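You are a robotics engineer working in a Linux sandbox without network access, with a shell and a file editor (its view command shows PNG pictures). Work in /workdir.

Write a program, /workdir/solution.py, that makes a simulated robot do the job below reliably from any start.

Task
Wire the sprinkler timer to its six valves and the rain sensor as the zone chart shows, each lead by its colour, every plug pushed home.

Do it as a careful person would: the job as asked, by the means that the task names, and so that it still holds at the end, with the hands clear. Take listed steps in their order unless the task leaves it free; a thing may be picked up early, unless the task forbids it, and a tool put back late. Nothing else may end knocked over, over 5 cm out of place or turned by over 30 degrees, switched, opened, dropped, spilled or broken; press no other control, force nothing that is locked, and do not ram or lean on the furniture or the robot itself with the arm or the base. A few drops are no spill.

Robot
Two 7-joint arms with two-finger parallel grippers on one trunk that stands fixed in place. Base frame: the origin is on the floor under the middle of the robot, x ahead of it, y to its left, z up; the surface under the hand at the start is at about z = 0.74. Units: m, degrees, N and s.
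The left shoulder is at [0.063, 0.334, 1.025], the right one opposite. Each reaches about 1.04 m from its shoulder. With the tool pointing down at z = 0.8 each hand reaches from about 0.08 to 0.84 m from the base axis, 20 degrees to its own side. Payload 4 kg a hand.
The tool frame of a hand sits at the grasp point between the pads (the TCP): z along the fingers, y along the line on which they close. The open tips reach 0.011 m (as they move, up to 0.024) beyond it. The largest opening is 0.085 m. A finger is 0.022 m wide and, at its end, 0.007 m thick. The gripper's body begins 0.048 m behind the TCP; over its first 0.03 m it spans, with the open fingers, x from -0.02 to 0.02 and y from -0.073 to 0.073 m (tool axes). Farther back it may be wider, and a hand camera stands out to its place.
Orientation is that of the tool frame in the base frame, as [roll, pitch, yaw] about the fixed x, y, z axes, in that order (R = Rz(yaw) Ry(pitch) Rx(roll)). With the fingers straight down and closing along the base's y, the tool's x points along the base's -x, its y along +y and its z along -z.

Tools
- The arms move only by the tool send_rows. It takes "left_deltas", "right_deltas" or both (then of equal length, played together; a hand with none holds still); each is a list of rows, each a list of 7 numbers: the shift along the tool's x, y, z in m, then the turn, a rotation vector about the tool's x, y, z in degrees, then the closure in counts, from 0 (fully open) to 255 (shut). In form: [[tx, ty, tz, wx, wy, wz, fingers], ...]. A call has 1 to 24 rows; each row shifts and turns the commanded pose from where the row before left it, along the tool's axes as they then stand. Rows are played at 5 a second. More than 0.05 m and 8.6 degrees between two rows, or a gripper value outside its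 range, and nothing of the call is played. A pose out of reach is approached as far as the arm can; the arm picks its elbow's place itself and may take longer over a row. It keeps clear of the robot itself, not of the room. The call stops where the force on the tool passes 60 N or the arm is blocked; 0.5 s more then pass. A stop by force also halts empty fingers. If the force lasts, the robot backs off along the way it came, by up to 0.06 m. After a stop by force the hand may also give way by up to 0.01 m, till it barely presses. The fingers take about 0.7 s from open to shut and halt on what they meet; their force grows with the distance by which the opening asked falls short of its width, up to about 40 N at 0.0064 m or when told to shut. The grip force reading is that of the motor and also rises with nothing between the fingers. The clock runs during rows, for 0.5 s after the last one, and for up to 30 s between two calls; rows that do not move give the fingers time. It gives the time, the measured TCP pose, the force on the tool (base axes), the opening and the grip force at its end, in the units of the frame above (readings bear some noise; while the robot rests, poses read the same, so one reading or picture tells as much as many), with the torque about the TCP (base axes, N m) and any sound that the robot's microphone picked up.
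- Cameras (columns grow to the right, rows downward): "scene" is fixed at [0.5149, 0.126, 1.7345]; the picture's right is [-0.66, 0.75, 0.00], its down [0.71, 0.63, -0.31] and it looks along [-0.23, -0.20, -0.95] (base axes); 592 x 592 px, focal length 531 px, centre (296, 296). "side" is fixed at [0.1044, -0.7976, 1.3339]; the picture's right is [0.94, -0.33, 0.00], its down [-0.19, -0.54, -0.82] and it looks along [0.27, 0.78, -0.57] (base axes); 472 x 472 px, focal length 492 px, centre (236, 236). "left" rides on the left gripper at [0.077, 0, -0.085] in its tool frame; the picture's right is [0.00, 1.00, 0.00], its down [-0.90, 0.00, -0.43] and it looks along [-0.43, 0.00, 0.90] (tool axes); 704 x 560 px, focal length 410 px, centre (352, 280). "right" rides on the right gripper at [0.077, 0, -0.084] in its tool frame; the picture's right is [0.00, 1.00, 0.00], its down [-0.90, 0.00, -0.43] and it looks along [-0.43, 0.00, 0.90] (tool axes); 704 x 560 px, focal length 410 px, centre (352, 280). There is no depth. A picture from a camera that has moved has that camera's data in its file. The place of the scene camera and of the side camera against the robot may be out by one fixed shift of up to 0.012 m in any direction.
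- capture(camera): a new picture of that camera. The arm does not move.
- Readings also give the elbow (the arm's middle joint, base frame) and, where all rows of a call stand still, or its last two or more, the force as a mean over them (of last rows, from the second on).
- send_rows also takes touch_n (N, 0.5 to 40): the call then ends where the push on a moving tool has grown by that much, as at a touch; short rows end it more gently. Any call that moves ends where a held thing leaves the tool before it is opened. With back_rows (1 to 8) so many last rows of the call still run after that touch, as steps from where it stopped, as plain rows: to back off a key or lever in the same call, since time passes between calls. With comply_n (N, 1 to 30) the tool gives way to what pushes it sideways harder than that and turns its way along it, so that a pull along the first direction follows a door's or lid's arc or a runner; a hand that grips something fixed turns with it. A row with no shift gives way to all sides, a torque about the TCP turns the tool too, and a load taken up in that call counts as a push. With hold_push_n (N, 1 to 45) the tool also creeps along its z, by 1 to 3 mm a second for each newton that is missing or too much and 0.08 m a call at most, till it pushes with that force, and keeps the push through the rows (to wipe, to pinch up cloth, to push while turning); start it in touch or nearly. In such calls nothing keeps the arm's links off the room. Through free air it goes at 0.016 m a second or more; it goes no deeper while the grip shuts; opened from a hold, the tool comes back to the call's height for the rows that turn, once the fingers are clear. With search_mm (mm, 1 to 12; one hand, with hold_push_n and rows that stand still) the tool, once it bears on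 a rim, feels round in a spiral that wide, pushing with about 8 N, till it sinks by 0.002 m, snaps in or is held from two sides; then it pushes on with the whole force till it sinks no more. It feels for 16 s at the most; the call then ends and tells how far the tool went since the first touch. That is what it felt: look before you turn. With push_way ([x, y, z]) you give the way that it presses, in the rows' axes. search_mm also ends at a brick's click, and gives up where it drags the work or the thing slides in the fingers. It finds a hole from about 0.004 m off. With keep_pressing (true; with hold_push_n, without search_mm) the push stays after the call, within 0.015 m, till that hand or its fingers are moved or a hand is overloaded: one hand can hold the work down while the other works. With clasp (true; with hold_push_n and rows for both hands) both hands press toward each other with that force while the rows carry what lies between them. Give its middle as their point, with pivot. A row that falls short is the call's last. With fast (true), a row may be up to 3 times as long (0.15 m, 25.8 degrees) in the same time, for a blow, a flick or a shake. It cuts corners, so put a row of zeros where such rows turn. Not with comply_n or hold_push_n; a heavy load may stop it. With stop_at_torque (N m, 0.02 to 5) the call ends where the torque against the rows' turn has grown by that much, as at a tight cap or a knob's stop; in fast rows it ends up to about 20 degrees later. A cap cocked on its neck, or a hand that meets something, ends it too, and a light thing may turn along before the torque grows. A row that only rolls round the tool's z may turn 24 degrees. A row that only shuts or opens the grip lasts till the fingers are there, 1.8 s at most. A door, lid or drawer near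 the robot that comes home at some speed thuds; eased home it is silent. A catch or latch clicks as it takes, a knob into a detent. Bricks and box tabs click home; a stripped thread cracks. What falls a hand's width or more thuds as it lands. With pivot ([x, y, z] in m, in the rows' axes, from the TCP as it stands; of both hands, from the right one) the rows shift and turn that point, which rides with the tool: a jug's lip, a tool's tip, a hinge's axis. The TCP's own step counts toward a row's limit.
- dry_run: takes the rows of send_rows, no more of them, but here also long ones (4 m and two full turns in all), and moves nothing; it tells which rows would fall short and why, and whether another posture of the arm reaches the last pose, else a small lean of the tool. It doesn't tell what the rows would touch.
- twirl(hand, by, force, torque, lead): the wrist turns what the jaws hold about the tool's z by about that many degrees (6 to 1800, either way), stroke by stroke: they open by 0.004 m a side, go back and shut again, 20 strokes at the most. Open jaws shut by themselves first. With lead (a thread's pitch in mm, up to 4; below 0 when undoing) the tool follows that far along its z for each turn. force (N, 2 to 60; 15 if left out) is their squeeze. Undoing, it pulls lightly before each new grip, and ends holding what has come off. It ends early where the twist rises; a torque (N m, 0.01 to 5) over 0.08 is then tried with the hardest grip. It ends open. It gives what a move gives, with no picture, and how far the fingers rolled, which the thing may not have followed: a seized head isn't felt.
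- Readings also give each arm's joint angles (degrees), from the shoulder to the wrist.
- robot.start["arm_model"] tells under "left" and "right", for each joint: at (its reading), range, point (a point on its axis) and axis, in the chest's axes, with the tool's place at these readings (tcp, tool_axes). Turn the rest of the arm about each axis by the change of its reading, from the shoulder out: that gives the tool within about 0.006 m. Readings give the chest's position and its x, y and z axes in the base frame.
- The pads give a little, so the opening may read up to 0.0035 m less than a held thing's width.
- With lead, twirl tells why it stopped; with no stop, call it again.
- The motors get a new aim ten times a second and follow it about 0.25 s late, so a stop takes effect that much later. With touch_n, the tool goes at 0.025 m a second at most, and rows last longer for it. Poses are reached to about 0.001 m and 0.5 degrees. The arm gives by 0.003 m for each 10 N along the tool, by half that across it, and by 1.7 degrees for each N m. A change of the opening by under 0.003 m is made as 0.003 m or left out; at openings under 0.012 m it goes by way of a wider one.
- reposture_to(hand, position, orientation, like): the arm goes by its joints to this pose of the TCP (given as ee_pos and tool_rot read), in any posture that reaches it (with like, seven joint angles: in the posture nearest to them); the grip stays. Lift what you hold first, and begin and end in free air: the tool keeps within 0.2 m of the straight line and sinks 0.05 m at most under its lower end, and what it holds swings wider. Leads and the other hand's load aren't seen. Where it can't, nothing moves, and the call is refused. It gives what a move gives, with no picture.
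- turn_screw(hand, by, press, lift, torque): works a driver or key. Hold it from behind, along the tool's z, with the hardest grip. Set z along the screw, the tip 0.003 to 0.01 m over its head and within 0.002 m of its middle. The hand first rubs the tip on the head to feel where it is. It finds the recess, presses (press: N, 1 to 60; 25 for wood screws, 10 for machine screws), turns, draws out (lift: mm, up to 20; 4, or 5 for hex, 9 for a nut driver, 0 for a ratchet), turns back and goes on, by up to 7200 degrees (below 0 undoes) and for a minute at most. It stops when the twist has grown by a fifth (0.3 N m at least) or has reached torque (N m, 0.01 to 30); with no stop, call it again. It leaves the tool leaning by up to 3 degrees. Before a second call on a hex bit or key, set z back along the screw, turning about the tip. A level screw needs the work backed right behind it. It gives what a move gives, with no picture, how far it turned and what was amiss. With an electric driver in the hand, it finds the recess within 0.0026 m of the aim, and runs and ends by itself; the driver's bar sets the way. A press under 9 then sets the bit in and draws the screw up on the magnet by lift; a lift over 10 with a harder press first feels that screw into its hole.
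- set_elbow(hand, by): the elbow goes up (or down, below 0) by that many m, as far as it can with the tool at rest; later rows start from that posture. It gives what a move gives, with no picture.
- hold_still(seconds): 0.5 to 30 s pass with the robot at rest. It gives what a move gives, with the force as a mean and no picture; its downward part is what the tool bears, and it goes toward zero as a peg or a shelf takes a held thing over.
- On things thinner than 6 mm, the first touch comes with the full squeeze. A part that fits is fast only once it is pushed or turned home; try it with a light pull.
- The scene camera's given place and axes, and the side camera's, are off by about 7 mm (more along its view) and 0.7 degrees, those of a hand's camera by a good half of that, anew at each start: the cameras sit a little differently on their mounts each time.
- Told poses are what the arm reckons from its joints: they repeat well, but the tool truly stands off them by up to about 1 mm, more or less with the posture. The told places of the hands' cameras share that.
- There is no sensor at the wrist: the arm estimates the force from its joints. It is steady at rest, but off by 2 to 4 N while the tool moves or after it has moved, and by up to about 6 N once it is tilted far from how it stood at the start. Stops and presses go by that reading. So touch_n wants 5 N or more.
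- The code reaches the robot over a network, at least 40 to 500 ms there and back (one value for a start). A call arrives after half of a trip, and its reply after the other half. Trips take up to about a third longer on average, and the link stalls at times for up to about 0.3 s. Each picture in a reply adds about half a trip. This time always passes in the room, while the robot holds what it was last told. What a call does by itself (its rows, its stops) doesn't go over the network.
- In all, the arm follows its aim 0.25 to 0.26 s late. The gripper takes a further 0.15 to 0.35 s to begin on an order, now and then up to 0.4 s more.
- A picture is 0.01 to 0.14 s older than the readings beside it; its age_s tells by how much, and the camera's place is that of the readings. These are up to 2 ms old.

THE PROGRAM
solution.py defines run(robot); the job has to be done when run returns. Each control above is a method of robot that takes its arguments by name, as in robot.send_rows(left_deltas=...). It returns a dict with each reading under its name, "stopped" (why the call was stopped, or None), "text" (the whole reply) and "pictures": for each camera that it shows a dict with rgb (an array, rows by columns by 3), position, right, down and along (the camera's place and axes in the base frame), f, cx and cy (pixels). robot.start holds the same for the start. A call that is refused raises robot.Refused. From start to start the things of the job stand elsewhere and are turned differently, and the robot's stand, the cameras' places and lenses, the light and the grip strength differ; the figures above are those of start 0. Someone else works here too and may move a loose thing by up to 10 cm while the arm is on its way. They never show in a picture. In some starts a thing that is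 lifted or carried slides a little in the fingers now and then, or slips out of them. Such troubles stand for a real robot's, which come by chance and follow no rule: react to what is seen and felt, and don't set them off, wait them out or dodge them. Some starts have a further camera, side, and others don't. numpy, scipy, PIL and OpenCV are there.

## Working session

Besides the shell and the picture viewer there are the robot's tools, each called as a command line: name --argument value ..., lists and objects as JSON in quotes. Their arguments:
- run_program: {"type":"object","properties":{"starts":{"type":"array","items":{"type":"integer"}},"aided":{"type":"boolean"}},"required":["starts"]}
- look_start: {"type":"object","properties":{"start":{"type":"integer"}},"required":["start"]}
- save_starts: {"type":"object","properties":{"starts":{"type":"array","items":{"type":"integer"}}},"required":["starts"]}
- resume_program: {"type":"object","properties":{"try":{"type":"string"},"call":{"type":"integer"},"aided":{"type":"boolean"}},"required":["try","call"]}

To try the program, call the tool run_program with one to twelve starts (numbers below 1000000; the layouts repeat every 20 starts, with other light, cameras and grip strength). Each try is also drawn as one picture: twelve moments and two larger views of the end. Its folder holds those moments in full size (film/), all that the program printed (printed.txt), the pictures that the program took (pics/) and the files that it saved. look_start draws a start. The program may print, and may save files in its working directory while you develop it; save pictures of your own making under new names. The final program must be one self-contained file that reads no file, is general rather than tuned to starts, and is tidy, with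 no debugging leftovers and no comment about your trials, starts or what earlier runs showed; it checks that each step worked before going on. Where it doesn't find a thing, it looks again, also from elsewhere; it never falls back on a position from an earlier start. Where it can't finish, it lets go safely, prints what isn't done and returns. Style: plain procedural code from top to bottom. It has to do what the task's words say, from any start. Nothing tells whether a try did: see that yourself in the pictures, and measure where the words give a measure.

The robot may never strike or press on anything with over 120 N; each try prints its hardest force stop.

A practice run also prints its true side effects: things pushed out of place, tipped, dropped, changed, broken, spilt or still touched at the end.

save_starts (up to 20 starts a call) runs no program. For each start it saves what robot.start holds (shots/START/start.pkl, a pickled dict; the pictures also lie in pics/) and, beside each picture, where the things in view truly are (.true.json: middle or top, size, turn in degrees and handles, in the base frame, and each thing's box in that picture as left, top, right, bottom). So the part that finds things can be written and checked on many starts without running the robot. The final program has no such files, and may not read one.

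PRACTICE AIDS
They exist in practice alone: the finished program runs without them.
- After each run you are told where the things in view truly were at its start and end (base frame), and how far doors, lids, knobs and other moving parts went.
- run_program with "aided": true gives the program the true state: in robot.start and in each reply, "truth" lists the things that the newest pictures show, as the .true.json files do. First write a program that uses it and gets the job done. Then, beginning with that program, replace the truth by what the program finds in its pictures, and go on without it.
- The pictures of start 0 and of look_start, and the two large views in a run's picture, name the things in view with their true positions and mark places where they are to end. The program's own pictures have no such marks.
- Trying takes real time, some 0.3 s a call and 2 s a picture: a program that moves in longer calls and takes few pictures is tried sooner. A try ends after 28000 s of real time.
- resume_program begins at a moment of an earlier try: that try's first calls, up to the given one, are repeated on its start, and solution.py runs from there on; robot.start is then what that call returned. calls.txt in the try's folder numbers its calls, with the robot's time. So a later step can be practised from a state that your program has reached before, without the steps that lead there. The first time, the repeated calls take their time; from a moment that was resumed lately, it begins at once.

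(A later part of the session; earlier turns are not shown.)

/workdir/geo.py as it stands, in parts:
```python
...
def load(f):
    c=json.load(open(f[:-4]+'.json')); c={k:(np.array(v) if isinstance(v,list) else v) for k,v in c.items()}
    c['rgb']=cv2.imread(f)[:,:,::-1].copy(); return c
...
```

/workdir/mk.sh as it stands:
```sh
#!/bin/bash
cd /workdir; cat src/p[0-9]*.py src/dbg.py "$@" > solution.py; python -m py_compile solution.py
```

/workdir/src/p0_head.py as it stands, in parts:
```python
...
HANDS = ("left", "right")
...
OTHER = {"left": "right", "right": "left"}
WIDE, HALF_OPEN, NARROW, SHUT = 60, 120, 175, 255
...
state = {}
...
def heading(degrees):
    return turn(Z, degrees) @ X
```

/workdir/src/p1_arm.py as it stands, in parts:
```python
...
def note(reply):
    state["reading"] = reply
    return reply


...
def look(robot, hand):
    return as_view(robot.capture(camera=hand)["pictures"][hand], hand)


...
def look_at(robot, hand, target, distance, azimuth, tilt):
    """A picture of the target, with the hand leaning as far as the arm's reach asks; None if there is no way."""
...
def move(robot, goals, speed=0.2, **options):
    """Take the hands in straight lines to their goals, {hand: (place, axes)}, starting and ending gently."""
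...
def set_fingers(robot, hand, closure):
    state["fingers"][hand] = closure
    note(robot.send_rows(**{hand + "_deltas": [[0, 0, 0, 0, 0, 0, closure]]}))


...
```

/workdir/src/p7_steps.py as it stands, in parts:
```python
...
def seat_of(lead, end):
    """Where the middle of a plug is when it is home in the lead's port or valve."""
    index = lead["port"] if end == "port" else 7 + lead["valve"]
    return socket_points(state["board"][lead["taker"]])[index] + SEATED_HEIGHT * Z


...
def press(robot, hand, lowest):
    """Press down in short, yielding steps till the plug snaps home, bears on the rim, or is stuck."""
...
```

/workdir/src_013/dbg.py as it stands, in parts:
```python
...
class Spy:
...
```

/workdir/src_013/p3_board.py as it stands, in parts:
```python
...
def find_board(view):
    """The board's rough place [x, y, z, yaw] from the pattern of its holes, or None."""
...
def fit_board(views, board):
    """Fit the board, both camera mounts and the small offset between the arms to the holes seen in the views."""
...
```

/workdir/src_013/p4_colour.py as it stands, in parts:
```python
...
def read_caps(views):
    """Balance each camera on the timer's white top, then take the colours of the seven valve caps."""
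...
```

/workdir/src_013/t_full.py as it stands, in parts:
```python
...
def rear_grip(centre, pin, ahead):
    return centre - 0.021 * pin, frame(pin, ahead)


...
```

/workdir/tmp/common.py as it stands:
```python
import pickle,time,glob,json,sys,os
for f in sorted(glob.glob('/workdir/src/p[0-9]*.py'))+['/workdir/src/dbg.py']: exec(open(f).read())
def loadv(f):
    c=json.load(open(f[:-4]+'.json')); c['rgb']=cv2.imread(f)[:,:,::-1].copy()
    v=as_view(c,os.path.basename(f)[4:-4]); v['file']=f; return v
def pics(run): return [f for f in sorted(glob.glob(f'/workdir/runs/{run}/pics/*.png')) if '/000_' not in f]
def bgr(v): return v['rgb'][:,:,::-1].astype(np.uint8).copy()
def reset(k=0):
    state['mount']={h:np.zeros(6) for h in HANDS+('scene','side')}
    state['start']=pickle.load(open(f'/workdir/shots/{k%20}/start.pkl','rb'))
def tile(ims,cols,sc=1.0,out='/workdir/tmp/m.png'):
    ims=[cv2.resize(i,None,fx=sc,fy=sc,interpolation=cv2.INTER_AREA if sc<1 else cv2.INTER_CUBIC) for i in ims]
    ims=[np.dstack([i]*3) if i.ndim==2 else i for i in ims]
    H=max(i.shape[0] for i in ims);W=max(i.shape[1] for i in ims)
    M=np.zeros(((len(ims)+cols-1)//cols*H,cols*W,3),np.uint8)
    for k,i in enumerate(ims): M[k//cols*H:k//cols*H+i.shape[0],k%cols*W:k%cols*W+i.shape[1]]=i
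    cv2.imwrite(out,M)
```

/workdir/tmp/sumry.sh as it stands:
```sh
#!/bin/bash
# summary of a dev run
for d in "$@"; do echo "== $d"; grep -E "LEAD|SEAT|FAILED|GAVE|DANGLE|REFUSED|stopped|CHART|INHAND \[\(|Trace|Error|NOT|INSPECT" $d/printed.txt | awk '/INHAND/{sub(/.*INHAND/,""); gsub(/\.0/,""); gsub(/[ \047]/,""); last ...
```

View /workdir/runs/017_start103/film.png

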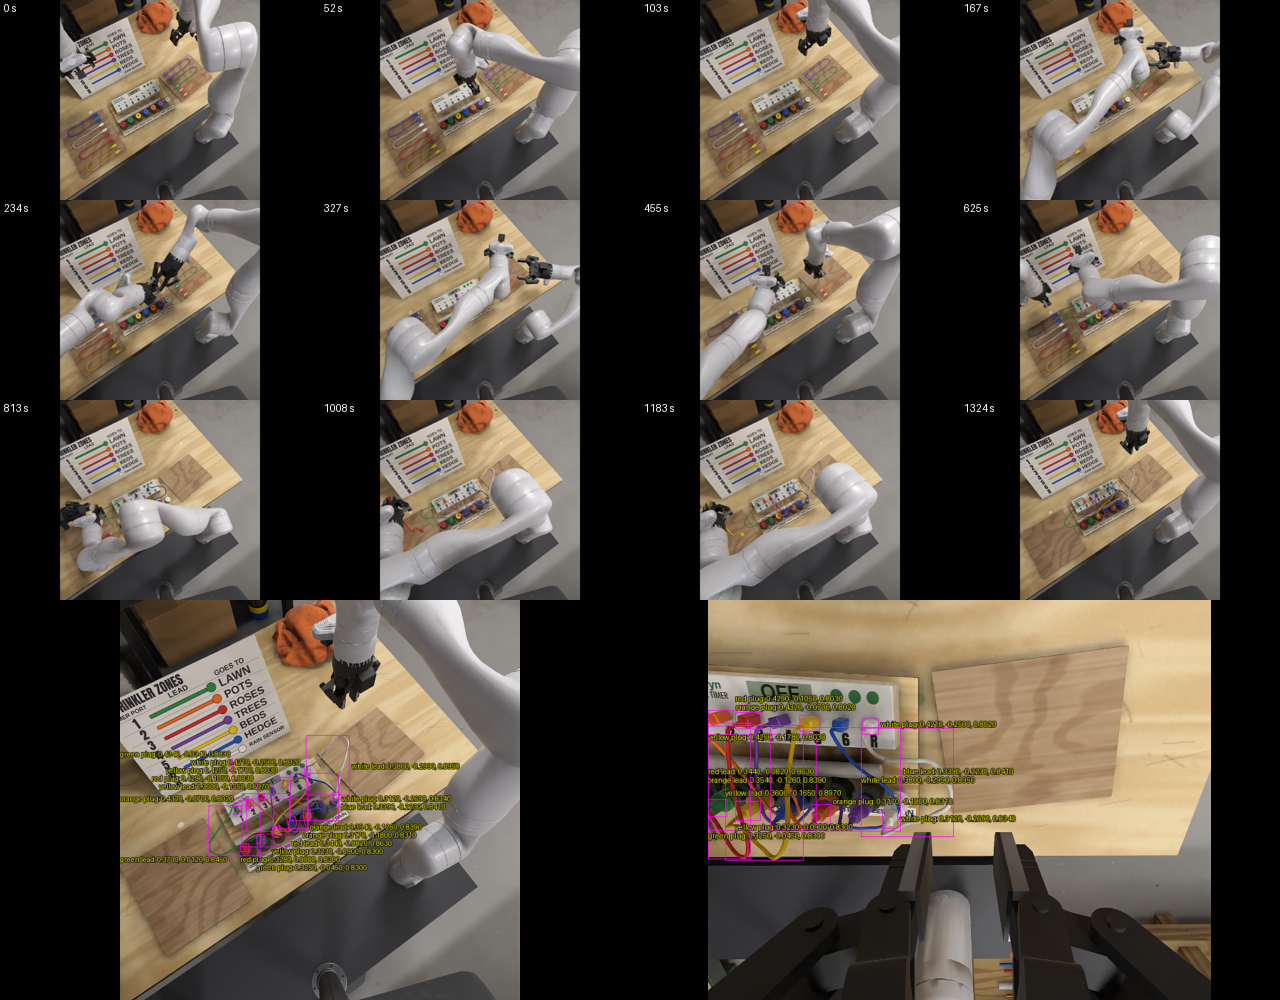

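```bash
cd /workdir && mkdir -p keep && cp -r runs/017_start10* keep/ && show(){ awk -v c="$2" '/==== LEAD/{on=($3==c)} on' runs/$1/printed.txt | awk '/-- second_handover/{on=1} on' | sed -E 's/ q \[[^]]*\]//' | cut -c1-200 | head -${3:-45}; }; show 017_start103 white 50; show 017_start103 purple 42;  show 017_start101 orange 50
```

```text
-- second_handover
  #446 890.6 send r [0.4021, -0.3193, 1.1387] [-160, 0, -15] F [-0.5, 3.0, 2.1] w 0.0269 
  #447 892.4 send r [0.3029, -0.2623, 1.1199] [-140, 0, -15] F [-0.4, 0.0, 2.7] w 0.0269 
  #448 893.9 send r [0.3109, -0.2294, 1.0819] [-140, 0, -15] F [-0.2, -0.3, 3.8] w 0.0515 
  #449 896.3 send r [0.3202, -0.1922, 1.037] [-140, 0, -15] F [-1.3, 0.2, 5.2] w 0.052 
  #450 898.2 send r [0.3205, -0.1944, 1.0357] [-140, 0, -15] F [-0.2, -2.0, 1.8] w 0.0131 
  #451 899.6 send l [0.329, -0.1684, 1.0122] [180, 50, 75] F [1.1, 4.1, -2.4] w 0.0265 
  #452 902.1 send l [0.3495, -0.0869, 1.0829] [180, 50, 75] F [0.2, -0.7, -2.4] w 0.0265 
  #453 capture right
        T [([0.42, -0.25, 0.802], 1), ([0.323, -0.18, 1.022], 39)] INHAND [('r', [-0.0, 0.0, 19.0])]

  #454 904.9 send l [0.3499, 0.0533, 1.0833] [180, 50, 75] F [-1.3, 1.6, -0.7] w 0.0265 
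-- plug_valve
  #455 907.5 send r [0.3071, -0.2688, 1.0191] [-180, -12, -4] F [-1.6, 1.7, 2.4] w 0.0129 
  #456 capture right
        T [([0.421, -0.25, 0.802], 0), ([0.311, -0.269, 1.001], 12)] INHAND [('r', [0.0, 0.0, 19.0])]
FOLLOW 0.6952 [-0.03   -0.4991  0.      0.2   ]
  #457 911.3 send r [0.3106, -0.2688, 0.901] [180, 0, -4] F [0.6, 3.0, 1.1] w 0.0129 
  #458 913.1 send r [0.3112, -0.2686, 0.8726] [-180, 0, -4] F [-2.3, 2.8, 3.2] w 0.0129 
  #459 capture right
        T [([0.421, -0.25, 0.802], 0), ([0.311, -0.269, 0.854], 0)] INHAND [('r', [-0.0, 0.0, 19.0])]
AIM [0. 0. 0.] [ 0.3546 -0.1822 22.0723] 
  #460 914.7 send r [0.3099, -0.2679, 0.8664] [180, 0, -4] F [-1.2, 1.6, 2.4] w 0.0129 
  #461 915.7 send r [0.3104, -0.2681, 0.8642] [180, 0, -4] F [-1.9, 1.2, 2.3] w 0.0129 
  #462 916.8 send r [0.3101, -0.2679, 0.8626] [180, 0, -4] F [-0.6, 1.0, 2.6] w 0.0129 
  #463 917.8 send r [0.3105, -0.2682, 0.8603] [180, 0, -4] F [-1.2, 0.0, 1.2] w 0.0129 
  #464 918.9 send r [0.3115, -0.2686, 0.8587] [179, 0, -4] F [1.7, -0.6, 0.7] w 0.0129 
  #465 919.9 send r [0.3114, -0.2687, 0.8573] [179, 0, -4] F [1.8, -1.4, 1.6] w 0.0129 
  #466 920.9 send r [0.3116, -0.2689, 0.8559] [179, 0, -4] F [1.0, -2.1, 4.0] w 0.0129 
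  #467 922.0 send r [0.3115, -0.2688, 0.8548] [179, 0, -4] F [-0.9, -1.7, 5.5] w 0.0129 
  #468 923.0 send r [0.3112, -0.2689, 0.8534] [179, 0, -4] F [-2.5, -1.8, 10.4] w 0.0129 
  #469 924.1 send r [0.3114, -0.2689, 0.8524] [179, 0, -4] F [-2.6, -1.6, 13.5] w 0.0129 
  #470 925.1 send r [0.3114, -0.2687, 0.8518] [179, 0, -4] F [-1.8, -1.1, 15.8] w 0.0129 
  #471 926.2 send r [0.3114, -0.2686, 0.8514] [179, 0, -4] F [-3.1, -1.2, 20.3] w 0.0129 
  #472 927.2 send r [0.3116, -0.2688, 0.8508] [179, 0, -4] F [-3.7, -1.2, 26.0] w 0.0129 
  #473 928.3 send r [0.3118, -0.2683, 0.85] [179, 0, -4] F [-2.7, -1.3, 27.0] w 0.0129 ['heard: snap']
  #474 929.3 send r [0.3118, -0.2683, 0.8499] [179, 0, -4] F [-2.8, -0.1, 31.4] w 0.0129 
SEAT valve ['home'] [ 0.9451 -0.1783  0.6277]
  #475 931.4 send r [0.3117, -0.2685, 0.8513] [179, 0, -4] F [-0.1, -0.5, 1.4] w 0.0269 
  #476 933.6 send r [0.3104, -0.2683, 0.8786] [179, 0, -4] F [-0.9, 2.6, 0.8] w 0.0269 
  #477 936.1 send r [0.3104, -0.2693, 1.0003] [-180, 0, -4] F [-0.5, 1.1, -0.2] w 0.0269 
-- second_handover
  #93 223.7 send l [0.4078, -0.0713, 1.1379] [160, 0, 15] F [1.1, 1.5, -0.5] w 0.0269 
  #94 225.5 send l [0.3109, -0.1283, 1.1204] [140, 0, 15] F [1.7, 0.5, 0.4] w 0.0269 
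  #95 227.5 send l [0.3166, -0.1625, 1.082] [140, 0, 15] F [1.2, 3.1, -1.1] w 0.0515 
  #96 229.9 send l [0.3283, -0.1985, 1.037] [140, 0, 15] F [-0.4, 2.5, 0.3] w 0.052 
  #97 232.6 send l [0.3282, -0.1932, 1.0323] [141, 0, 16] F [-2.2, 14.3, 0.5] w 0.0147 
  #98 234.0 send r [0.3374, -0.227, 1.0129] [-180, 50, -76] F [2.5, -8.7, -1.1] w 0.0281 
  #99 236.4 send r [0.3558, -0.3039, 1.0832] [-180, 50, -75] F [0.2, 2.7, 1.1] w 0.0265 
  #100 capture left
        T [] INHAND []

  #101 239.2 send r [0.3563, -0.4444, 1.083] [180, 50, -75] F [-1.2, 0.6, 1.5] w 0.0265 
-- plug_valve
  #102 241.8 send l [0.3091, -0.2257, 1.0199] [-180, -12, -3] F [1.9, 2.1, -0.9] w 0.0131 
  #103 capture left
        T [] INHAND []
FOLLOW 0.9096 [-0.5308 -0.4672  0.      0.    ]
  #104 245.7 send l [0.3147, -0.2257, 0.8999] [180, 0, -4] F [1.9, 0.5, 0.8] w 0.0131 
  #105 247.6 send l [0.3135, -0.2255, 0.8725] [-180, 0, -4] F [0.6, 0.7, -0.5] w 0.0131 
  #106 capture left
        T [] INHAND []
AIM [0. 0. 0.] [-0.3009  0.2437 22.0244] 
  #107 249.2 send l [0.3141, -0.2263, 0.8682] [-180, 0, -4] F [2.0, -0.1, 2.9] w 0.0131 
  #108 250.2 send l [0.3141, -0.226, 0.8674] [180, 0, -4] F [1.6, 1.3, 4.7] w 0.0131 
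  #109 251.3 send l [0.3141, -0.226, 0.8667] [180, 0, -4] F [1.3, 1.9, 5.6] w 0.0131 
  #110 252.3 send l [0.314, -0.226, 0.8659] [180, 0, -4] F [1.0, 2.7, 7.4] w 0.0131 
  #111 253.4 send l [0.314, -0.226, 0.8654] [180, 0, -4] F [0.7, 3.5, 9.9] w 0.0131 
  #112 254.4 send l [0.314, -0.2259, 0.865] [180, 0, -4] F [0.1, 4.1, 11.6] w 0.0131 
  #113 255.5 send l [0.314, -0.2262, 0.8644] [180, 0, -4] F [-0.2, 4.8, 14.2] w 0.0131 
  #114 256.5 send l [0.314, -0.2264, 0.8641] [180, 0, -4] F [-0.3, 5.2, 16.0] w 0.0131 
  #115 257.6 send l [0.314, -0.2266, 0.8635] [180, 0, -4] F [-0.7, 5.9, 18.7] w 0.0131 
  #116 258.6 send l [0.3143, -0.2266, 0.8616] [180, 0, -4] F [0.8, 5.3, 18.0] w 0.0131 
  #117 259.6 send l [0.3143, -0.2265, 0.8601] [180, 0, -4] F [0.6, 5.8, 18.9] w 0.0131 ['heard: snap']
  #118 260.7 send l [0.3146, -0.2265, 0.8598] [180, 0, -4] F [0.6, 6.8, 22.0] w 0.0131 
SEAT valve ['home'] [ 0.8455  0.704  -9.3244]
  #119 262.5 send l [0.3147, -0.2264, 0.8599] [180, 0, -4] F [1.0, 0.7, 0.3] w 0.0269 
  #120 264.8 send l [0.314, -0.226, 0.8853] [180, 0, -4] F [3.4, 1.7, 0.0] w 0.0269 
  #121 267.0 send l [0.314, -0.2258, 1.0] [180, 0, -4] F [1.3, 0.2, 0.0] w 0.0269 
-- second_handover
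  #270 490.5 send l [0.409, 0.0401, 1.1392] [160, 0, 15] F [-1.5, -1.4, -0.9] w 0.0268 
  #271 492.1 send l [0.3104, -0.0174, 1.1208] [140, 0, 15] F [-1.7, 1.2, -0.6] w 0.0268 
  #272 493.2 send l [0.3169, -0.0487, 1.0815] [140, 0, 15] F [-2.7, 0.6, 0.0] w 0.052 
  #273 495.4 send l [0.3277, -0.0842, 1.0364] [140, 0, 15] F [-3.0, 0.1, 0.7] w 0.052 
  #274 497.2 send l [0.3285, -0.0858, 1.0393] [140, 0, 15] F [-1.9, -3.4, 3.3] w 0.0132 
  #275 499.2 send r [0.3339, -0.109, 1.0104] [180, 50, -76] F [-1.5, 1.5, 1.0] w 0.0264 
  #276 501.5 send r [0.3575, -0.1933, 1.0833] [180, 50, -76] F [-0.3, -0.6, 1.1] w 0.0264 
  #277 capture left
        T [([0.332, -0.1, 1.017], 38), ([0.427, -0.032, 0.802], 0)] INHAND [('l', [-1.0, 0.0, 25.0])]

  #278 503.6 send r [0.357, -0.3332, 1.0825] [179, 50, -76] F [-0.2, 1.7, 3.0] w 0.0264 
-- plug_valve
  #279 506.0 send l [0.3185, -0.152, 1.0215] [180, -12, 2] F [-1.5, 0.3, -0.2] w 0.0128 
  #280 capture left
        T [([0.323, -0.152, 0.996], 8), ([0.427, -0.032, 0.802], 0)] INHAND [('l', [-1.0, 0.0, 26.0])]
FOLLOW 0.7948 [ 0.0163 -0.4997  0.     -0.    ]
  #281 509.2 send l [0.3236, -0.1518, 0.9017] [-180, 0, 2] F [-0.4, -1.1, 1.7] w 0.0128 
  #282 510.8 send l [0.3241, -0.1515, 0.8741] [-180, 0, 2] F [-0.5, -0.4, 1.4] w 0.0128 
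  #283 capture left
        T [([0.323, -0.152, 0.849], 4), ([0.427, -0.032, 0.802], 0)] INHAND [('l', [-1.0, 1.0, 25.0])]
AIM [0. 0. 0.] [ 0.4048  0.5264 22.3066] 
  #284 511.7 send l [0.3234, -0.152, 0.8672] [180, 0, 2] F [-0.3, 0.1, 1.0] w 0.0128 
  #285 512.5 send l [0.3234, -0.1524, 0.8655] [180, 0, 2] F [-0.4, 0.5, 0.5] w 0.0128 
  #286 513.2 send l [0.3234, -0.1525, 0.8649] [180, 0, 2] F [-0.8, -0.3, 2.5] w 0.0128 
  #287 514.0 send l [0.3236, -0.1526, 0.8648] [180, 0, 2] F [-1.2, 0.6, 5.3] w 0.0128 
  #288 514.8 send l [0.3245, -0.1525, 0.8625] [180, 0, 2] F [-0.1, -0.4, 5.5] w 0.0128 
  #289 515.5 send l [0.3246, -0.1524, 0.8619] [180, 0, 2] F [-0.4, 0.3, 8.2] w 0.0128 
  #290 516.3 send l [0.3246, -0.1525, 0.8614] [180, 0, 2] F [-0.9, 1.4, 10.6] w 0.0128 
  #291 517.1 send l [0.3247, -0.1527, 0.8608] [180, 0, 2] F [-1.3, 2.2, 13.3] w 0.0128 
  #292 517.8 send l [0.3247, -0.1525, 0.8598] [180, 0, 2] F [-2.0, 3.3, 16.8] w 0.0128 
  #293 518.6 send l [0.3247, -0.1525, 0.8595] [180, 0, 2] F [-2.5, 3.8, 18.5] w 0.0128 
  #294 519.4 send l [0.3248, -0.1527, 0.8585] [180, 0, 2] F [-2.4, 2.5, 20.7] w 0.0128 
  #295 520.1 send l [0.3247, -0.1527, 0.8582] [180, 0, 2] F [-2.7, 3.2, 22.2] w 0.0128 
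  #296 520.9 send l [0.3246, -0.153, 0.8582] [180, 0, 2] F [-3.2, 4.5, 25.9] w 0.0128 
  #297 521.7 send l [0.3245, -0.1534, 0.8581] [-180, 0, 2] F [-4.0, 5.1, 27.2] w 0.0128 
  #298 522.4 send l [0.3245, -0.1534, 0.858] [-180, 0, 2] F [-4.0, 4.6, 29.9] w 0.0128 
  #299 523.3 send l [0.3244, -0.1535, 0.8573] [-179, 0, 2] F [-2.8, 3.3, 31.5] w 0.0128 
  #300 524.1 send l [0.3241, -0.1535, 0.8564] [-179, 0, 2] F [-2.8, 3.8, 34.4] w 0.0128 
  #301 524.8 send l [0.3232, -0.1537, 0.8558] [-179, 0, 2] F [-2.9, 3.4, 37.2] w 0.0128 
  #302 525.6 send l [0.3232, -0.1537, 0.8551] [-178, 1, 2] F [-3.3, 3.0, 38.3] w 0.0128 
  #303 526.4 send l [0.3233, -0.154, 0.8541] [-178, 1, 2] F [-1.9, 2.1, 37.5] w 0.0128 
  #304 527.1 send l [0.3231, -0.154, 0.8525] [-178, 2, 2] F [-1.7, 1.2, 37.6] w 0.0128 
  #305 527.9 send l [0.3234, -0.1539, 0.85] [-178, 2, 2] F [-3.1, -0.7, 36.5] w 0.0128 ['heard: snap']
  #306 528.7 send l [0.3231, -0.1538, 0.8464] [-178, 2, 2] F [-2.2, -2.2, 35.1] w 0.0128 
SEAT valve ['home'] [-0.6526  1.7533  5.3934]
  #307 530.2 send l [0.3237, -0.1501, 0.8468] [-178, 2, 2] F [-2.7, 6.5, 2.7] w 0.026 
  #308 532.2 send l [0.3213, -0.1482, 0.8644] [-176, 2, 2] F [-1.3, 0.4, -0.6] w 0.0268 
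  #309 534.4 send l [0.3241, -0.1525, 1.0002] [-180, 0, 2] F [-0.6, -1.4, -0.4] w 0.0268 
```

```bash
cd /workdir && ls runs/017_start103 runs/017_start103/pics | tail -30; awk -v c="white" '/==== LEAD/{on=($3==c)} on' runs/017_start101/printed.txt | awk '/-- second_handover/{on=1} on' | sed -E 's/ q \[[^]]*\]//' | cut -c1-200 | head -24; tmp/sumry.sh runs/017_start10[24]
```

```text
635_left.json
635_left.png
640_left.json
640_left.png
648_right.json
648_right.png
651_left.json
651_left.png
656_left.json
656_left.png
660_left.json
660_left.png
663_right.json
663_right.png
667_right.json
667_right.png
691_right.json
691_right.png
695_right.json
695_right.png
697_right.json
697_right.png
700_right.json
700_right.png
724_left.json
724_left.png
727_left.json
727_left.png
731_left.json
731_left.png
-- second_handover
  #464 785.4 send r [0.4167, -0.284, 1.14] [-160, 0, -15] F [0.6, -0.1, -0.1] w 0.0268 
  #465 787.2 send r [0.3169, -0.2268, 1.1207] [-140, 0, -15] F [0.9, 1.4, 0.0] w 0.0268 
  #466 788.4 send r [0.3265, -0.1962, 1.0812] [-140, 0, -15] F [-0.6, 2.3, 0.9] w 0.0516 
  #467 790.5 send r [0.3363, -0.1588, 1.0367] [-140, 0, -15] F [-0.7, 2.0, 1.8] w 0.052 
  #468 792.9 send r [0.3372, -0.1636, 1.0346] [-140, 0, -16] F [0.5, -7.9, 1.5] w 0.0156 
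  #469 794.2 send r [0.3363, -0.1597, 1.0369] [-140, 0, -15] F [1.4, 2.2, 0.3] w 0.0524 
  #470 796.4 send r [0.3266, -0.1966, 1.0824] [-140, 0, -15] F [-1.0, 1.2, -0.1] w 0.0524 
FAILED second_handover
-- second_handover
  #471 798.4 send r [0.4162, -0.2836, 1.1393] [-160, 0, -15] F [1.2, 0.8, 1.1] w 0.0272 
  #472 800.0 send r [0.3163, -0.2261, 1.1202] [-140, 0, -15] F [-0.1, -0.9, 0.3] w 0.0272 
  #473 801.1 send r [0.3262, -0.1962, 1.0814] [-140, 0, -15] F [0.4, -0.5, 1.0] w 0.0524 
  #474 803.3 send r [0.3367, -0.1594, 1.0365] [-140, 0, -15] F [-0.3, 1.2, 1.8] w 0.0524 
  #475 804.7 send r [0.3379, -0.1634, 1.0361] [-140, 0, -15] F [0.0, -7.1, 0.1] w 0.0132 
  #476 805.8 send l [0.3429, -0.1328, 1.0131] [180, 50, 75] F [-1.0, 0.7, -0.9] w 0.0264 
  #477 808.1 send l [0.3644, -0.0507, 1.0842] [180, 50, 75] F [-0.9, -0.8, -2.3] w 0.0264 
  #478 capture right
        T [([0.434, -0.212, 0.802], 0), ([0.338, -0.145, 1.02], 42)] INHAND [('r', [-3.0, -0.0, 22.0])]

  #479 810.2 send l [0.3643, 0.0885, 1.0845] [180, 50, 75] F [-1.9, 0.6, -1.8] w 0.0264 
-- plug_valve
  #480 812.6 send r [0.3227, -0.2429, 1.0209] [-180, -12, 2] F [-0.7, 1.9, -0.5] w 0.0132 
  #481 capture right
== runs/017_start102
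CHART None
CHART [1, 4, 0, 5, 2, 3, 6]
==== LEAD purple
  #49 133.0 send r [0.417, -0.369, 0.7795] [180, 0, -87] F [1.4, 1.4, 3.4] w 0.0274 q [-8, 34, -1, 122, 2, 25, -82] ["stopped in row 5 (right hand): t
DANGLE 0.8853 [ 0.4512 -0.38    0.879 ] [-3.  0. -5.]
SEAT port ['home'] [ 0.4664 -0.3153 -1.1869]  | 
SEAT valve ['home'] [-0.1248  0.058  -1.9869]  | 
==== LEAD green
DANGLE 0.8888 [ 0.3872 -0.3824  0.892 ] [-2. -0.  8.]
SEAT port ['home'] [ 0.0448 -0.0879 -0.2869]  | [(l,[0,-1,20]),(r,[-15,0,9])]
SEAT valve ['home'] [ 0.7292  0.0456 -4.0869]  | [(l,[-1,0,23])]
==== LEAD orange
DANGLE 0.9241 [ 0.3927 -0.3544  0.875 ] [-13.   0.  -9.]
SEAT port ['home'] [ 0.0433  0.1088 -1.4869]  | [(r,[-15,-0,-1]),(l,[0,0,20])]
SEAT valve ['home'] [ 0.4853  1.4052 -3.9869]  | [(l,[0,-0,22])]
==== LEAD blue
DANGLE 0.9385 [0.4854 0.1035 0.884 ] [-6. -0.  0.]
SEAT port ['home'] [ 0.4487 -0.5427 -0.3021]  | [(l,[0,-0,22])]
SEAT valve ['home'] [-0.3479 -0.7176  0.5979]  | [(l,[0,-0,22])]
==== LEAD white
DANGLE 0.9894 [0.4193 0.0972 0.882 ] [-4.  0. -2.]
SEAT port ['home'] [ 0.4682 -0.6614  0.1979]  | [(r,[-0,-1,19]),(l,[-15,1,7])]
SEAT valve ['home'] [ 0.0499 -0.2056 -1.0021]  | [(r,[0,1,21])]
==== LEAD red
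DANGLE 0.9935 [0.3513 0.094  0.881 ] [-3.  0. -3.]
SEAT port ['home'] [-0.1253 -0.5661  0.2979]  | [(r,[0,0,20]),(l,[-16,0,7])]
SEAT valve ['home'] [ 0.109  -0.4884 -0.1021]  | [(r,[-1,-0,19])]
==== LEAD yellow
DANGLE 0.9693 [0.2988 0.0932 0.891 ] [-3.  0.  7.]
SEAT port ['home'] [ 0.5966 -0.5724 -0.7021]  | [(r,[-1,-0,20]),(l,[-15,1,7])]
SEAT valve ['home'] [ 0.2841 -0.4748 -1.7021]  | [(r,[-0,0,21])]
== runs/017_start104
CHART [1, 4, 0, 5, 2, 3, 6]
==== LEAD purple
DANGLE 0.9972 [ 0.4462 -0.2205  0.881 ] [-2.  0. -3.]
SEAT port ['home'] [1.2245 0.663  0.4926]  | 
SEAT valve ['home'] [ 1.5594  0.0048 -3.1074]  | 
==== LEAD green
DANGLE 0.9982 [ 0.3834 -0.2279  0.891 ] [-4. -0.  7.]
SEAT port ['home'] [0.8917 0.7752 0.0926]  | [(l,[-1,0,21]),(r,[-15,-0,7])]
SEAT valve ['rim'] [ 0.0436  0.511  -9.5074]  | [(l,[-2,-0,21])]
SEAT valve ['rim', 'rim'] [-2.5613  0.0373 -9.5074]  | [(l,[-3,0,22])]
SEAT valve ['rim', 'rim', 'home'] [ 3.4435  0.4766 -0.1074]  | [(l,[-2,1,22])]
==== LEAD orange
DANGLE 0.9352 [ 0.3704 -0.2268  0.874 ] [-23.  -0. -10.]
SEAT port ['home'] [1.224  0.5556 1.3926]  | [(r,[-14,-0,10]),(l,[-1,0,20])]
SEAT valve ['home'] [1.0103 0.6081 0.2926]  | [(l,[-1,0,21])]
==== LEAD blue
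DANGLE 0.9971 [0.4928 0.2378 0.885 ] [-2. -0.  1.]
SEAT port ['home'] [ 0.7858 -0.1953  0.067 ]  | [(l,[-1,0,21])]
SEAT valve ['home'] [ 0.5707 -0.5023  1.067 ]  | [(l,[-1,0,21])]
==== LEAD white
DANGLE 0.9432 [0.4239 0.2384 0.878 ] [-3.  0. -6.]
SEAT port ['home'] [ 1.6469 -0.3206  1.167 ]  | [(r,[-1,-0,21]),(l,[-18,0,8])]
SEAT valve ['home'] [-0.5616 -0.2839  3.667 ]  | [(r,[2,-0,18])]
==== LEAD red
DANGLE 0.9756 [0.3842 0.2416 0.88  ] [ 0.  0. -4.]
SEAT port ['home'] [ 0.8365 -0.4216 -1.633 ]  | [(r,[-1,-1,23]),(l,[-16,0,7])]
SEAT valve ['home'] [ 0.103  -0.7044  0.567 ]  | [(r,[1,-1,21])]
==== LEAD yellow
DANGLE 0.8479 [0.3779 0.2369 0.88  ] [-10.  -0.  -4.]
SEAT port ['home'] [ 0.4525 -0.4185  0.167 ]  | [(l,[-19,1,7]),(r,[0,-0,21])]
SEAT valve ['home'] [ 0.0094 -1.0989  3.767 ]  | [(r,[2,-0,17])]
```

```bash
cd /workdir && cat > tmp/d4.py <<'EOF'
exec(open('/workdir/tmp/common.py').read())
ims=[]
for s in (101,103):
    ims+=[cv2.imread(f) for f in pics(f'017_start{s}')[-3:]]
tile(ims,3,0.95)
EOF
python tmp/d4.py
```

```text
(no output)
```

View /workdir/tmp/m.png

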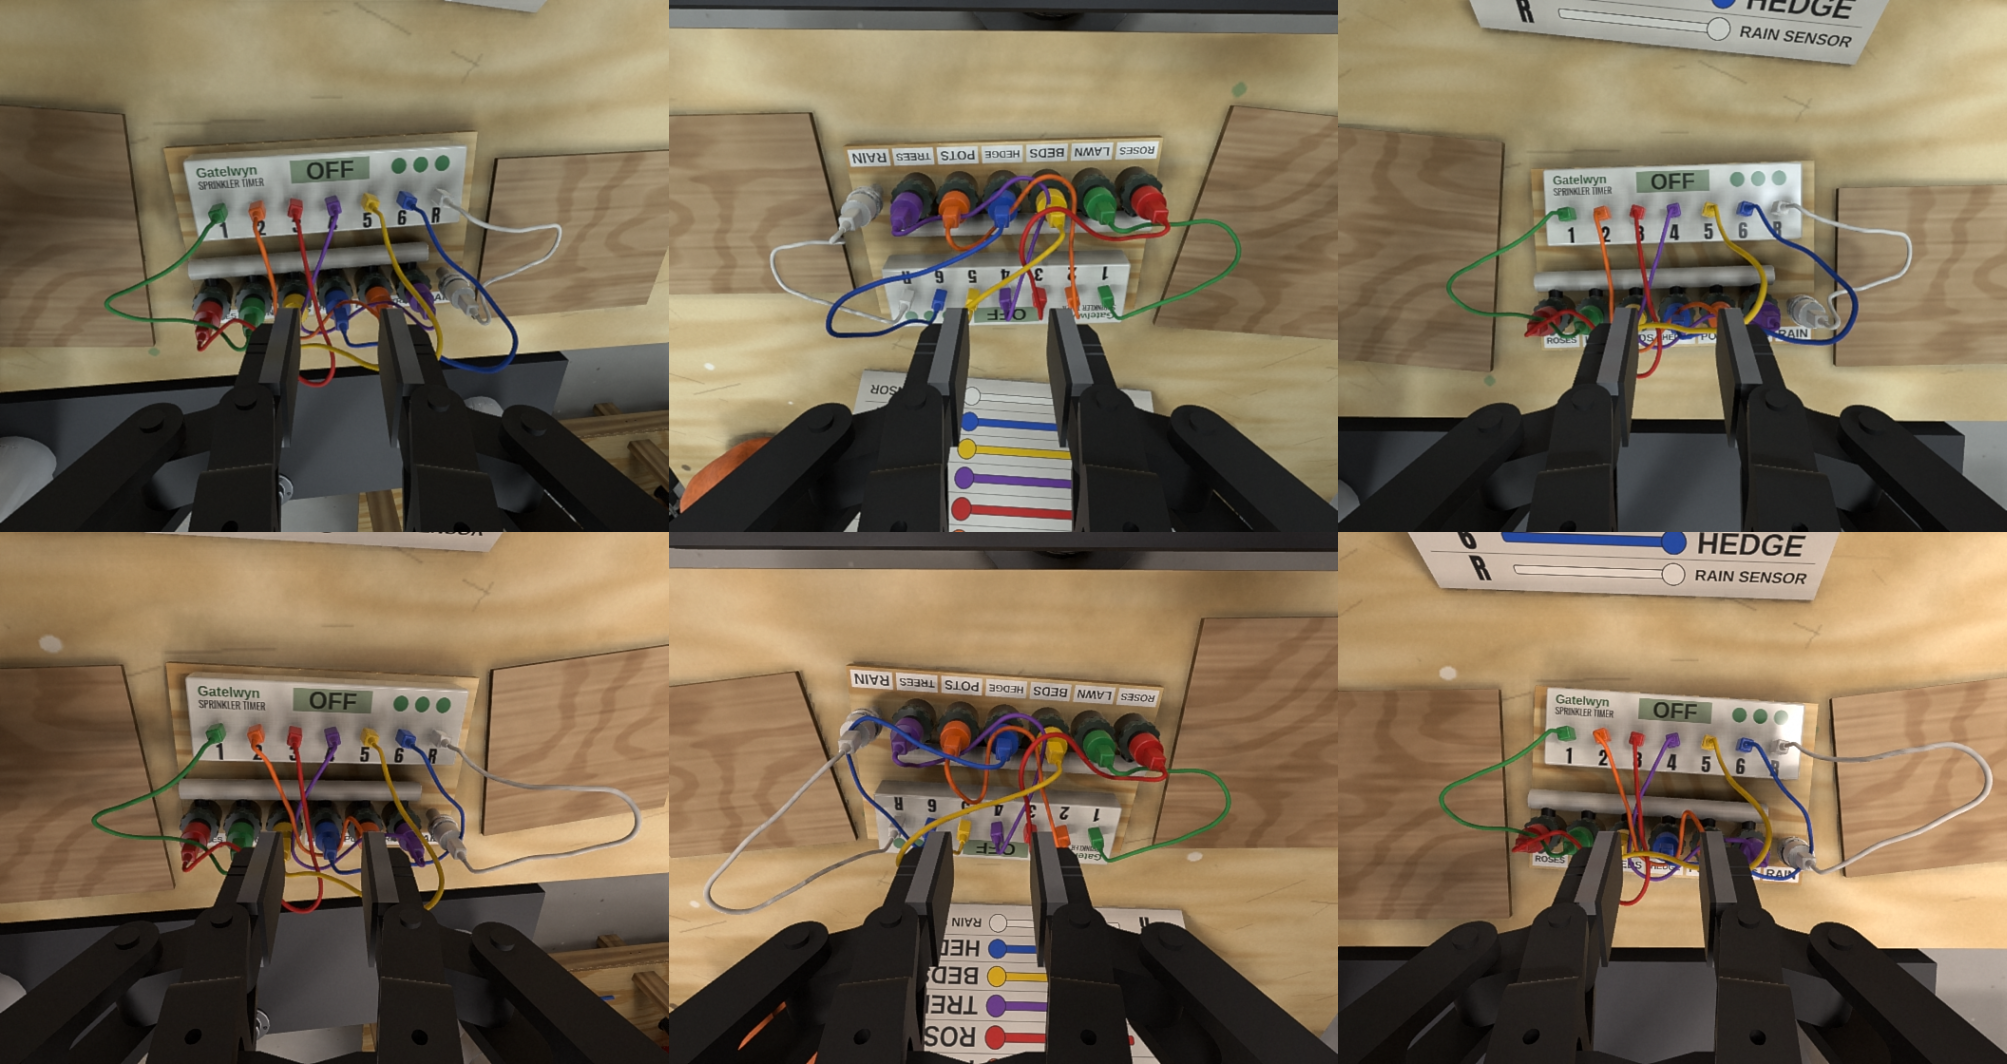

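```bash
cd /workdir && cat > tmp/d5.py <<'EOF'
exec(open('/workdir/tmp/common.py').read())
import re
def caps(run):
    """captures in order with lead, step and the following line"""
    out=[];lead=step=None
    L=open(f'/workdir/runs/{run}/printed.txt').read().split('\n')
    fs=pics(run); k=0
    for i,l in enumerate(L):
        if l.startswith('==== LEAD'): lead=l.split()[2]
        if l.startswith('-- '): step=l.split()[1]
        if re.match(r'  #\d+ capture',l):
            out.append((lead,step,int(l.split()[0][1:]),fs[k] if k<len(fs) else None)); k+=1
    return out
if __name__=='__main__':
    ims=[]
    for run,lead in (('017_start103','white'),('017_start101','orange'),('017_start102','orange'),('017_start101','yellow')):
        c=[x for x in caps(run) if x[0]==lead and x[1]=='plug_valve']; print(c[:2])
        a=cv2.imread(c[0][3]); b=cv2.imread(c[1][3])
        ims+=[cv2.resize(a[100:400,150:550],None,fx=2,fy=2),cv2.resize(b[160:460,150:550],None,fx=2,fy=2)]
    tile(ims,4,0.6)
EOF
python tmp/d5.py
```

```text
[('white', 'plug_valve', 456, '/workdir/runs/017_start103/pics/507_right.png'), ('white', 'plug_valve', 459, '/workdir/runs/017_start103/pics/510_right.png')]
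[('orange', 'plug_valve', 280, '/workdir/runs/017_start101/pics/319_left.png'), ('orange', 'plug_valve', 283, '/workdir/runs/017_start101/pics/322_left.png')]
[('orange', 'plug_valve', 284, '/workdir/runs/017_start102/pics/325_left.png'), ('orange', 'plug_valve', 287, '/workdir/runs/017_start102/pics/328_left.png')]
[('yellow', 'plug_valve', 676, '/workdir/runs/017_start101/pics/730_right.png'), ('yellow', 'plug_valve', 679, '/workdir/runs/017_start101/pics/733_right.png')]
```

View /workdir/tmp/m.png

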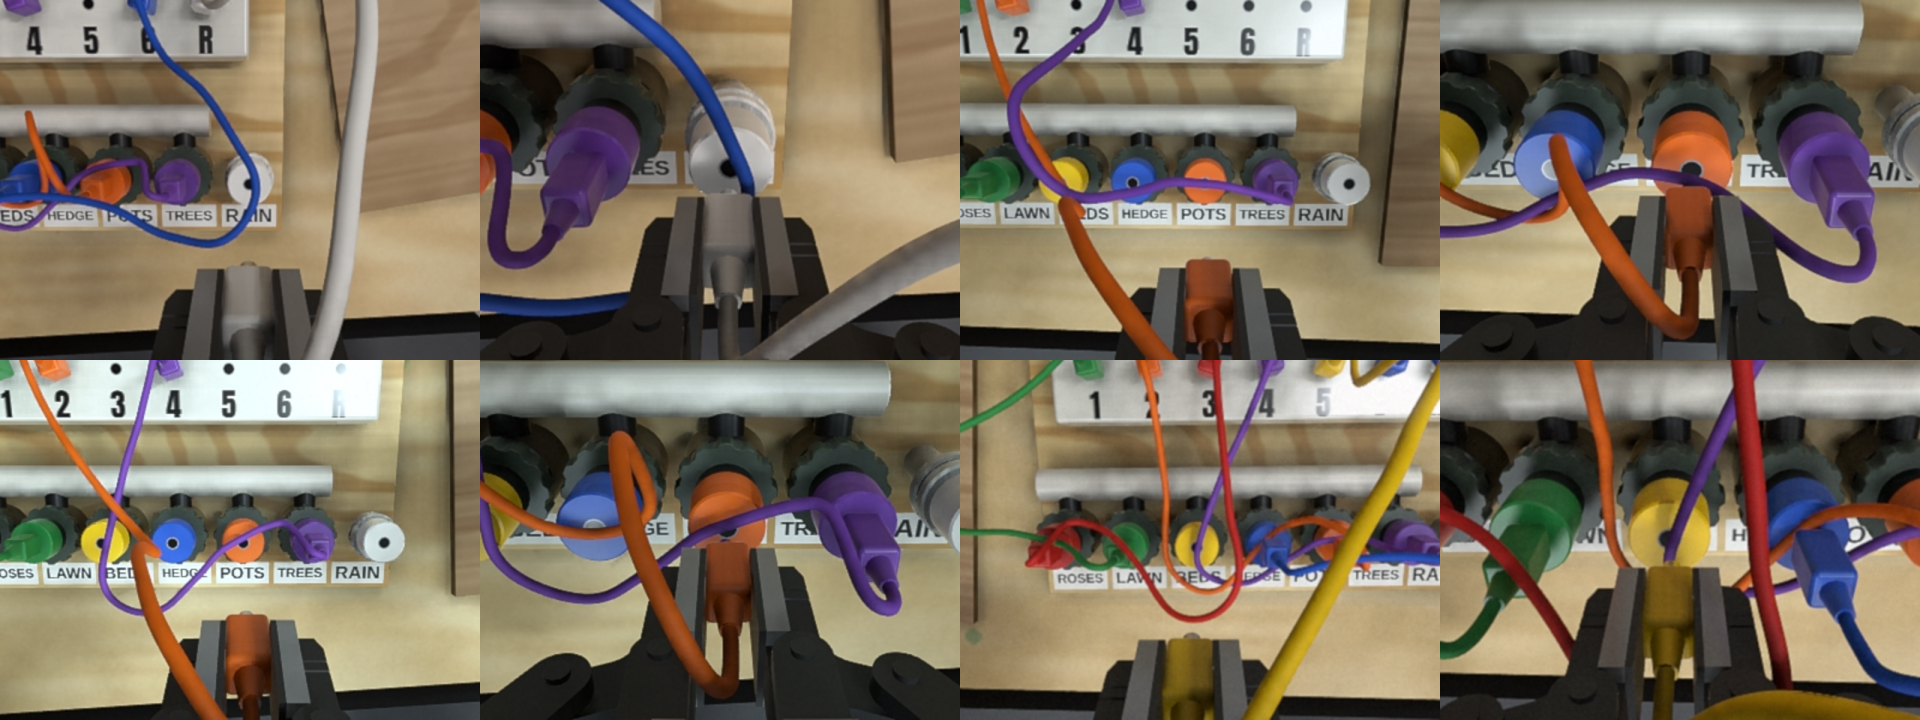

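save_starts --starts '[101,102,103,104]'

```text
shots/101: start.pkl, pics/000_scene.true.json, pics/000_right.true.json, pics/000_left.true.json, pics/000_side.true.json
shots/102: start.pkl, pics/000_scene.true.json, pics/000_right.true.json, pics/000_left.true.json, pics/000_side.true.json
shots/103: start.pkl, pics/000_scene.true.json, pics/000_right.true.json, pics/000_left.true.json, pics/000_side.true.json
shots/104: start.pkl, pics/000_scene.true.json, pics/000_right.true.json, pics/000_left.true.json, pics/000_side.true.json
```

```bash
cd /workdir && cat > tmp/mkstate.py <<'EOF'
exec(open('/workdir/tmp/common.py').read())
run=sys.argv[1]; s=int(run.split('start')[1])
reset(0); st=pickle.load(open(f'/workdir/shots/{s}/start.pkl','rb')); st.pop('pictures'); state['start']=st
vs=[loadv(f) for f in pics(run)[:7]]
b=find_board(vs[0]); print(fit_board(vs,b),state['board']); read_caps(vs); state['face']=(vs[2],state['board']['left'])
pickle.dump(state,open(f'/workdir/tmp/st_{s}.pkl','wb'))
EOF
for s in 101 102 103 104; do python tmp/mkstate.py 017_start$s; done; grep -h BOARD runs/017*/printed.txt | cut -c1-140; python - <<'EOF'
import json,glob
for f in sorted(glob.glob('/workdir/shots/101/pics/*scene*.true.json')+glob.glob('/workdir/shots/101/pics/*side*.true.json'))[:1]:
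    d=json.load(open(f)); d=d if isinstance(d,list) else d.get('things',d)
    for t in d[:30]: print({k:v for k,v in t.items() if k!='box'})
EOF
```

```text
True {'left': array([ 0.3762, -0.1053,  0.7408,  1.8668]), 'right': array([ 0.3773, -0.1063,  0.7408,  1.8668])}
True {'left': array([ 0.3863, -0.1395,  0.7385, -4.061 ]), 'right': array([ 0.3867, -0.1398,  0.7386, -4.061 ])}
True {'left': array([ 0.3734, -0.1394,  0.7395, -3.645 ]), 'right': array([ 0.3733, -0.1371,  0.7395, -3.645 ])}
True {'left': array([ 0.3837,  0.0062,  0.7408, -0.5796]), 'right': array([ 0.3831,  0.0052,  0.7408, -0.5796])}
BOARD {'left': array([ 0.3762, -0.1053,  0.7408,  1.8668]), 'right': array([ 0.3773, -0.1063,  0.7408,  1.8668])} {'left': array([-0.0019,  
BOARD {'left': array([ 0.3863, -0.1395,  0.7385, -4.061 ]), 'right': array([ 0.3867, -0.1398,  0.7386, -4.061 ])} {'left': array([-0.0022,  
BOARD {'left': array([ 0.3734, -0.1394,  0.7395, -3.645 ]), 'right': array([ 0.3733, -0.1371,  0.7395, -3.645 ])} {'left': array([ 0.0037,  
BOARD {'left': array([ 0.3837,  0.0062,  0.7408, -0.5796]), 'right': array([ 0.3831,  0.0052,  0.7408, -0.5796])} {'left': array([-0.0006, -
{'name': 'orange lead', 'centre': [0.292, -0.44, 0.752], 'corners': [[0.307, -0.512, 0.751], [0.307, -0.358, 0.755], [0.271, -0.359, 0.755], [0.281, -0.51, 0.751]], 'top_z': 0.756}
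{'name': 'orange plug', 'centre': [0.271, -0.339, 0.755], 'size': [0.013, 0.013, 0.044], 'yaw': -160.0, 'tilt': 90, 'foot_top_z': [0.749, 0.762]}
{'name': 'orange plug', 'centre': [0.307, -0.338, 0.755], 'size': [0.013, 0.013, 0.044], 'yaw': -53.0, 'tilt': 90, 'foot_top_z': [0.749, 0.762]}
{'name': 'yellow lead', 'centre': [0.285, 0.253, 0.752], 'corners': [[0.303, 0.316, 0.751], [0.277, 0.32, 0.751], [0.261, 0.174, 0.755], [0.297, 0.171, 0.755]], 'top_z': 0.756}
{'name': 'yellow plug', 'centre': [0.259, 0.154, 0.755], 'size': [0.013, 0.013, 0.044], 'yaw': -111.0, 'tilt': 90, 'foot_top_z': [0.749, 0.762]}
{'name': 'yellow plug', 'centre': [0.295, 0.151, 0.755], 'size': [0.013, 0.013, 0.044], 'yaw': -71.0, 'tilt': 90, 'foot_top_z': [0.749, 0.762]}
{'name': 'red lead', 'centre': [0.353, 0.247, 0.752], 'corners': [[0.375, 0.314, 0.751], [0.343, 0.316, 0.751], [0.328, 0.168, 0.755], [0.364, 0.165, 0.755]], 'top_z': 0.756}
{'name': 'red plug', 'centre': [0.327, 0.149, 0.755], 'size': [0.013, 0.013, 0.044], 'yaw': -54.0, 'tilt': 90, 'foot_top_z': [0.749, 0.762]}
{'name': 'red plug', 'centre': [0.363, 0.146, 0.755], 'size': [0.013, 0.013, 0.044], 'yaw': -87.0, 'tilt': 90, 'foot_top_z': [0.749, 0.762]}
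{'name': 'white lead', 'centre': [0.421, 0.242, 0.752], 'corners': [[0.44, 0.313, 0.751], [0.415, 0.313, 0.751], [0.396, 0.163, 0.755], [0.432, 0.16, 0.755]], 'top_z': 0.756}
{'name': 'white plug', 'centre': [0.395, 0.143, 0.755], 'size': [0.013, 0.013, 0.044], 'yaw': -77.0, 'tilt': 90, 'foot_top_z': [0.749, 0.762]}
{'name': 'white plug', 'centre': [0.43, 0.14, 0.755], 'size': [0.013, 0.013, 0.044], 'yaw': -35.0, 'tilt': 90, 'foot_top_z': [0.749, 0.762]}
{'name': 'green lead', 'centre': [0.36, -0.437, 0.752], 'corners': [[0.377, -0.499, 0.751], [0.375, -0.356, 0.755], [0.339, -0.357, 0.755], [0.348, -0.503, 0.751]], 'top_z': 0.756}
{'name': 'green plug', 'centre': [0.339, -0.338, 0.755], 'size': [0.013, 0.013, 0.044], 'yaw': -75.0, 'tilt': 90, 'foot_top_z': [0.749, 0.762]}
{'name': 'green plug', 'centre': [0.375, -0.337, 0.755], 'size': [0.013, 0.013, 0.044], 'yaw': 4.0, 'tilt': 90, 'foot_top_z': [0.749, 0.762]}
{'name': 'blue lead', 'centre': [0.489, 0.236, 0.752], 'corners': [[0.51, 0.302, 0.751], [0.485, 0.304, 0.751], [0.464, 0.157, 0.755], [0.5, 0.154, 0.755]], 'top_z': 0.756}
```

```bash
cd /workdir && cat > src/res.py <<'EOF'

def restore(robot, s):
    import pickle
    state.update(pickle.load(open(f'/workdir/tmp/st_{s}.pkl','rb')))
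    r = robot.hold_still(seconds=0.5); state['reading'] = r
    state['fingers'] = {h: SHUT if r[h+'_width'] < 0.016 else int(round(np.interp(r[h+'_width'], [0.0265, 0.052, 0.085], [175, 100, 0]))) for h in HANDS}
    return Spy(robot)
COL=['red','green','yellow','blue','orange','purple','white']
def mklead(name, feeder, plugged=()):
    v=COL.index(name); state['colour']=name
    return dict(port=[1,4,0,5,2,3,6].index(v), valve=v, feeder=feeder, taker=OTHER[feeder], plugged=list(plugged))
def pad(): print((' '*100+'\n')*40)
EOF
cat > src/t_x.py <<'EOF'

def run(robot):
    robot=restore(robot,101); lead=mklead('orange','right',['port']); B='left'; A='right'
    ahead=heading(state['board'][B][3]); place,axes=rear_grip(seat_of(lead,'valve'),-Z,ahead)
    look_at(robot,A,seat_of(lead,'valve')+0.02*Z,0.28,-100,58)
    move(robot,{B:(place+0.05*Z,axes)},0.1); look(robot,A)
    move(robot,{B:(place+0.0165*Z,axes)},0.05); look(robot,A); look(robot,B)
    for d in ((0.015,0),(-0.015,0),(0,0)):
        move(robot,{B:(place+0.0165*Z+axes@[*d,0],axes)},0.03); look(robot,A); look(robot,B)
    note(robot.hold_still(seconds=3)); look(robot,A); look(robot,B)
    print(press(robot,B,place[2]-0.012)); look(robot,A)
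    set_fingers(robot,B,NARROW); move(robot,{B:(place+0.05*Z,axes)},0.05); look(robot,A)
    pad()
EOF
./mk.sh src/res.py src/t_x.py; grep -n "^ *28[0-2]\b" runs/017_start101/calls.txt | cut -c1-150
```

```text
280:280 506.1 s capture
281:281 509.2 s send_rows
282:282 510.8 s send_rows
```

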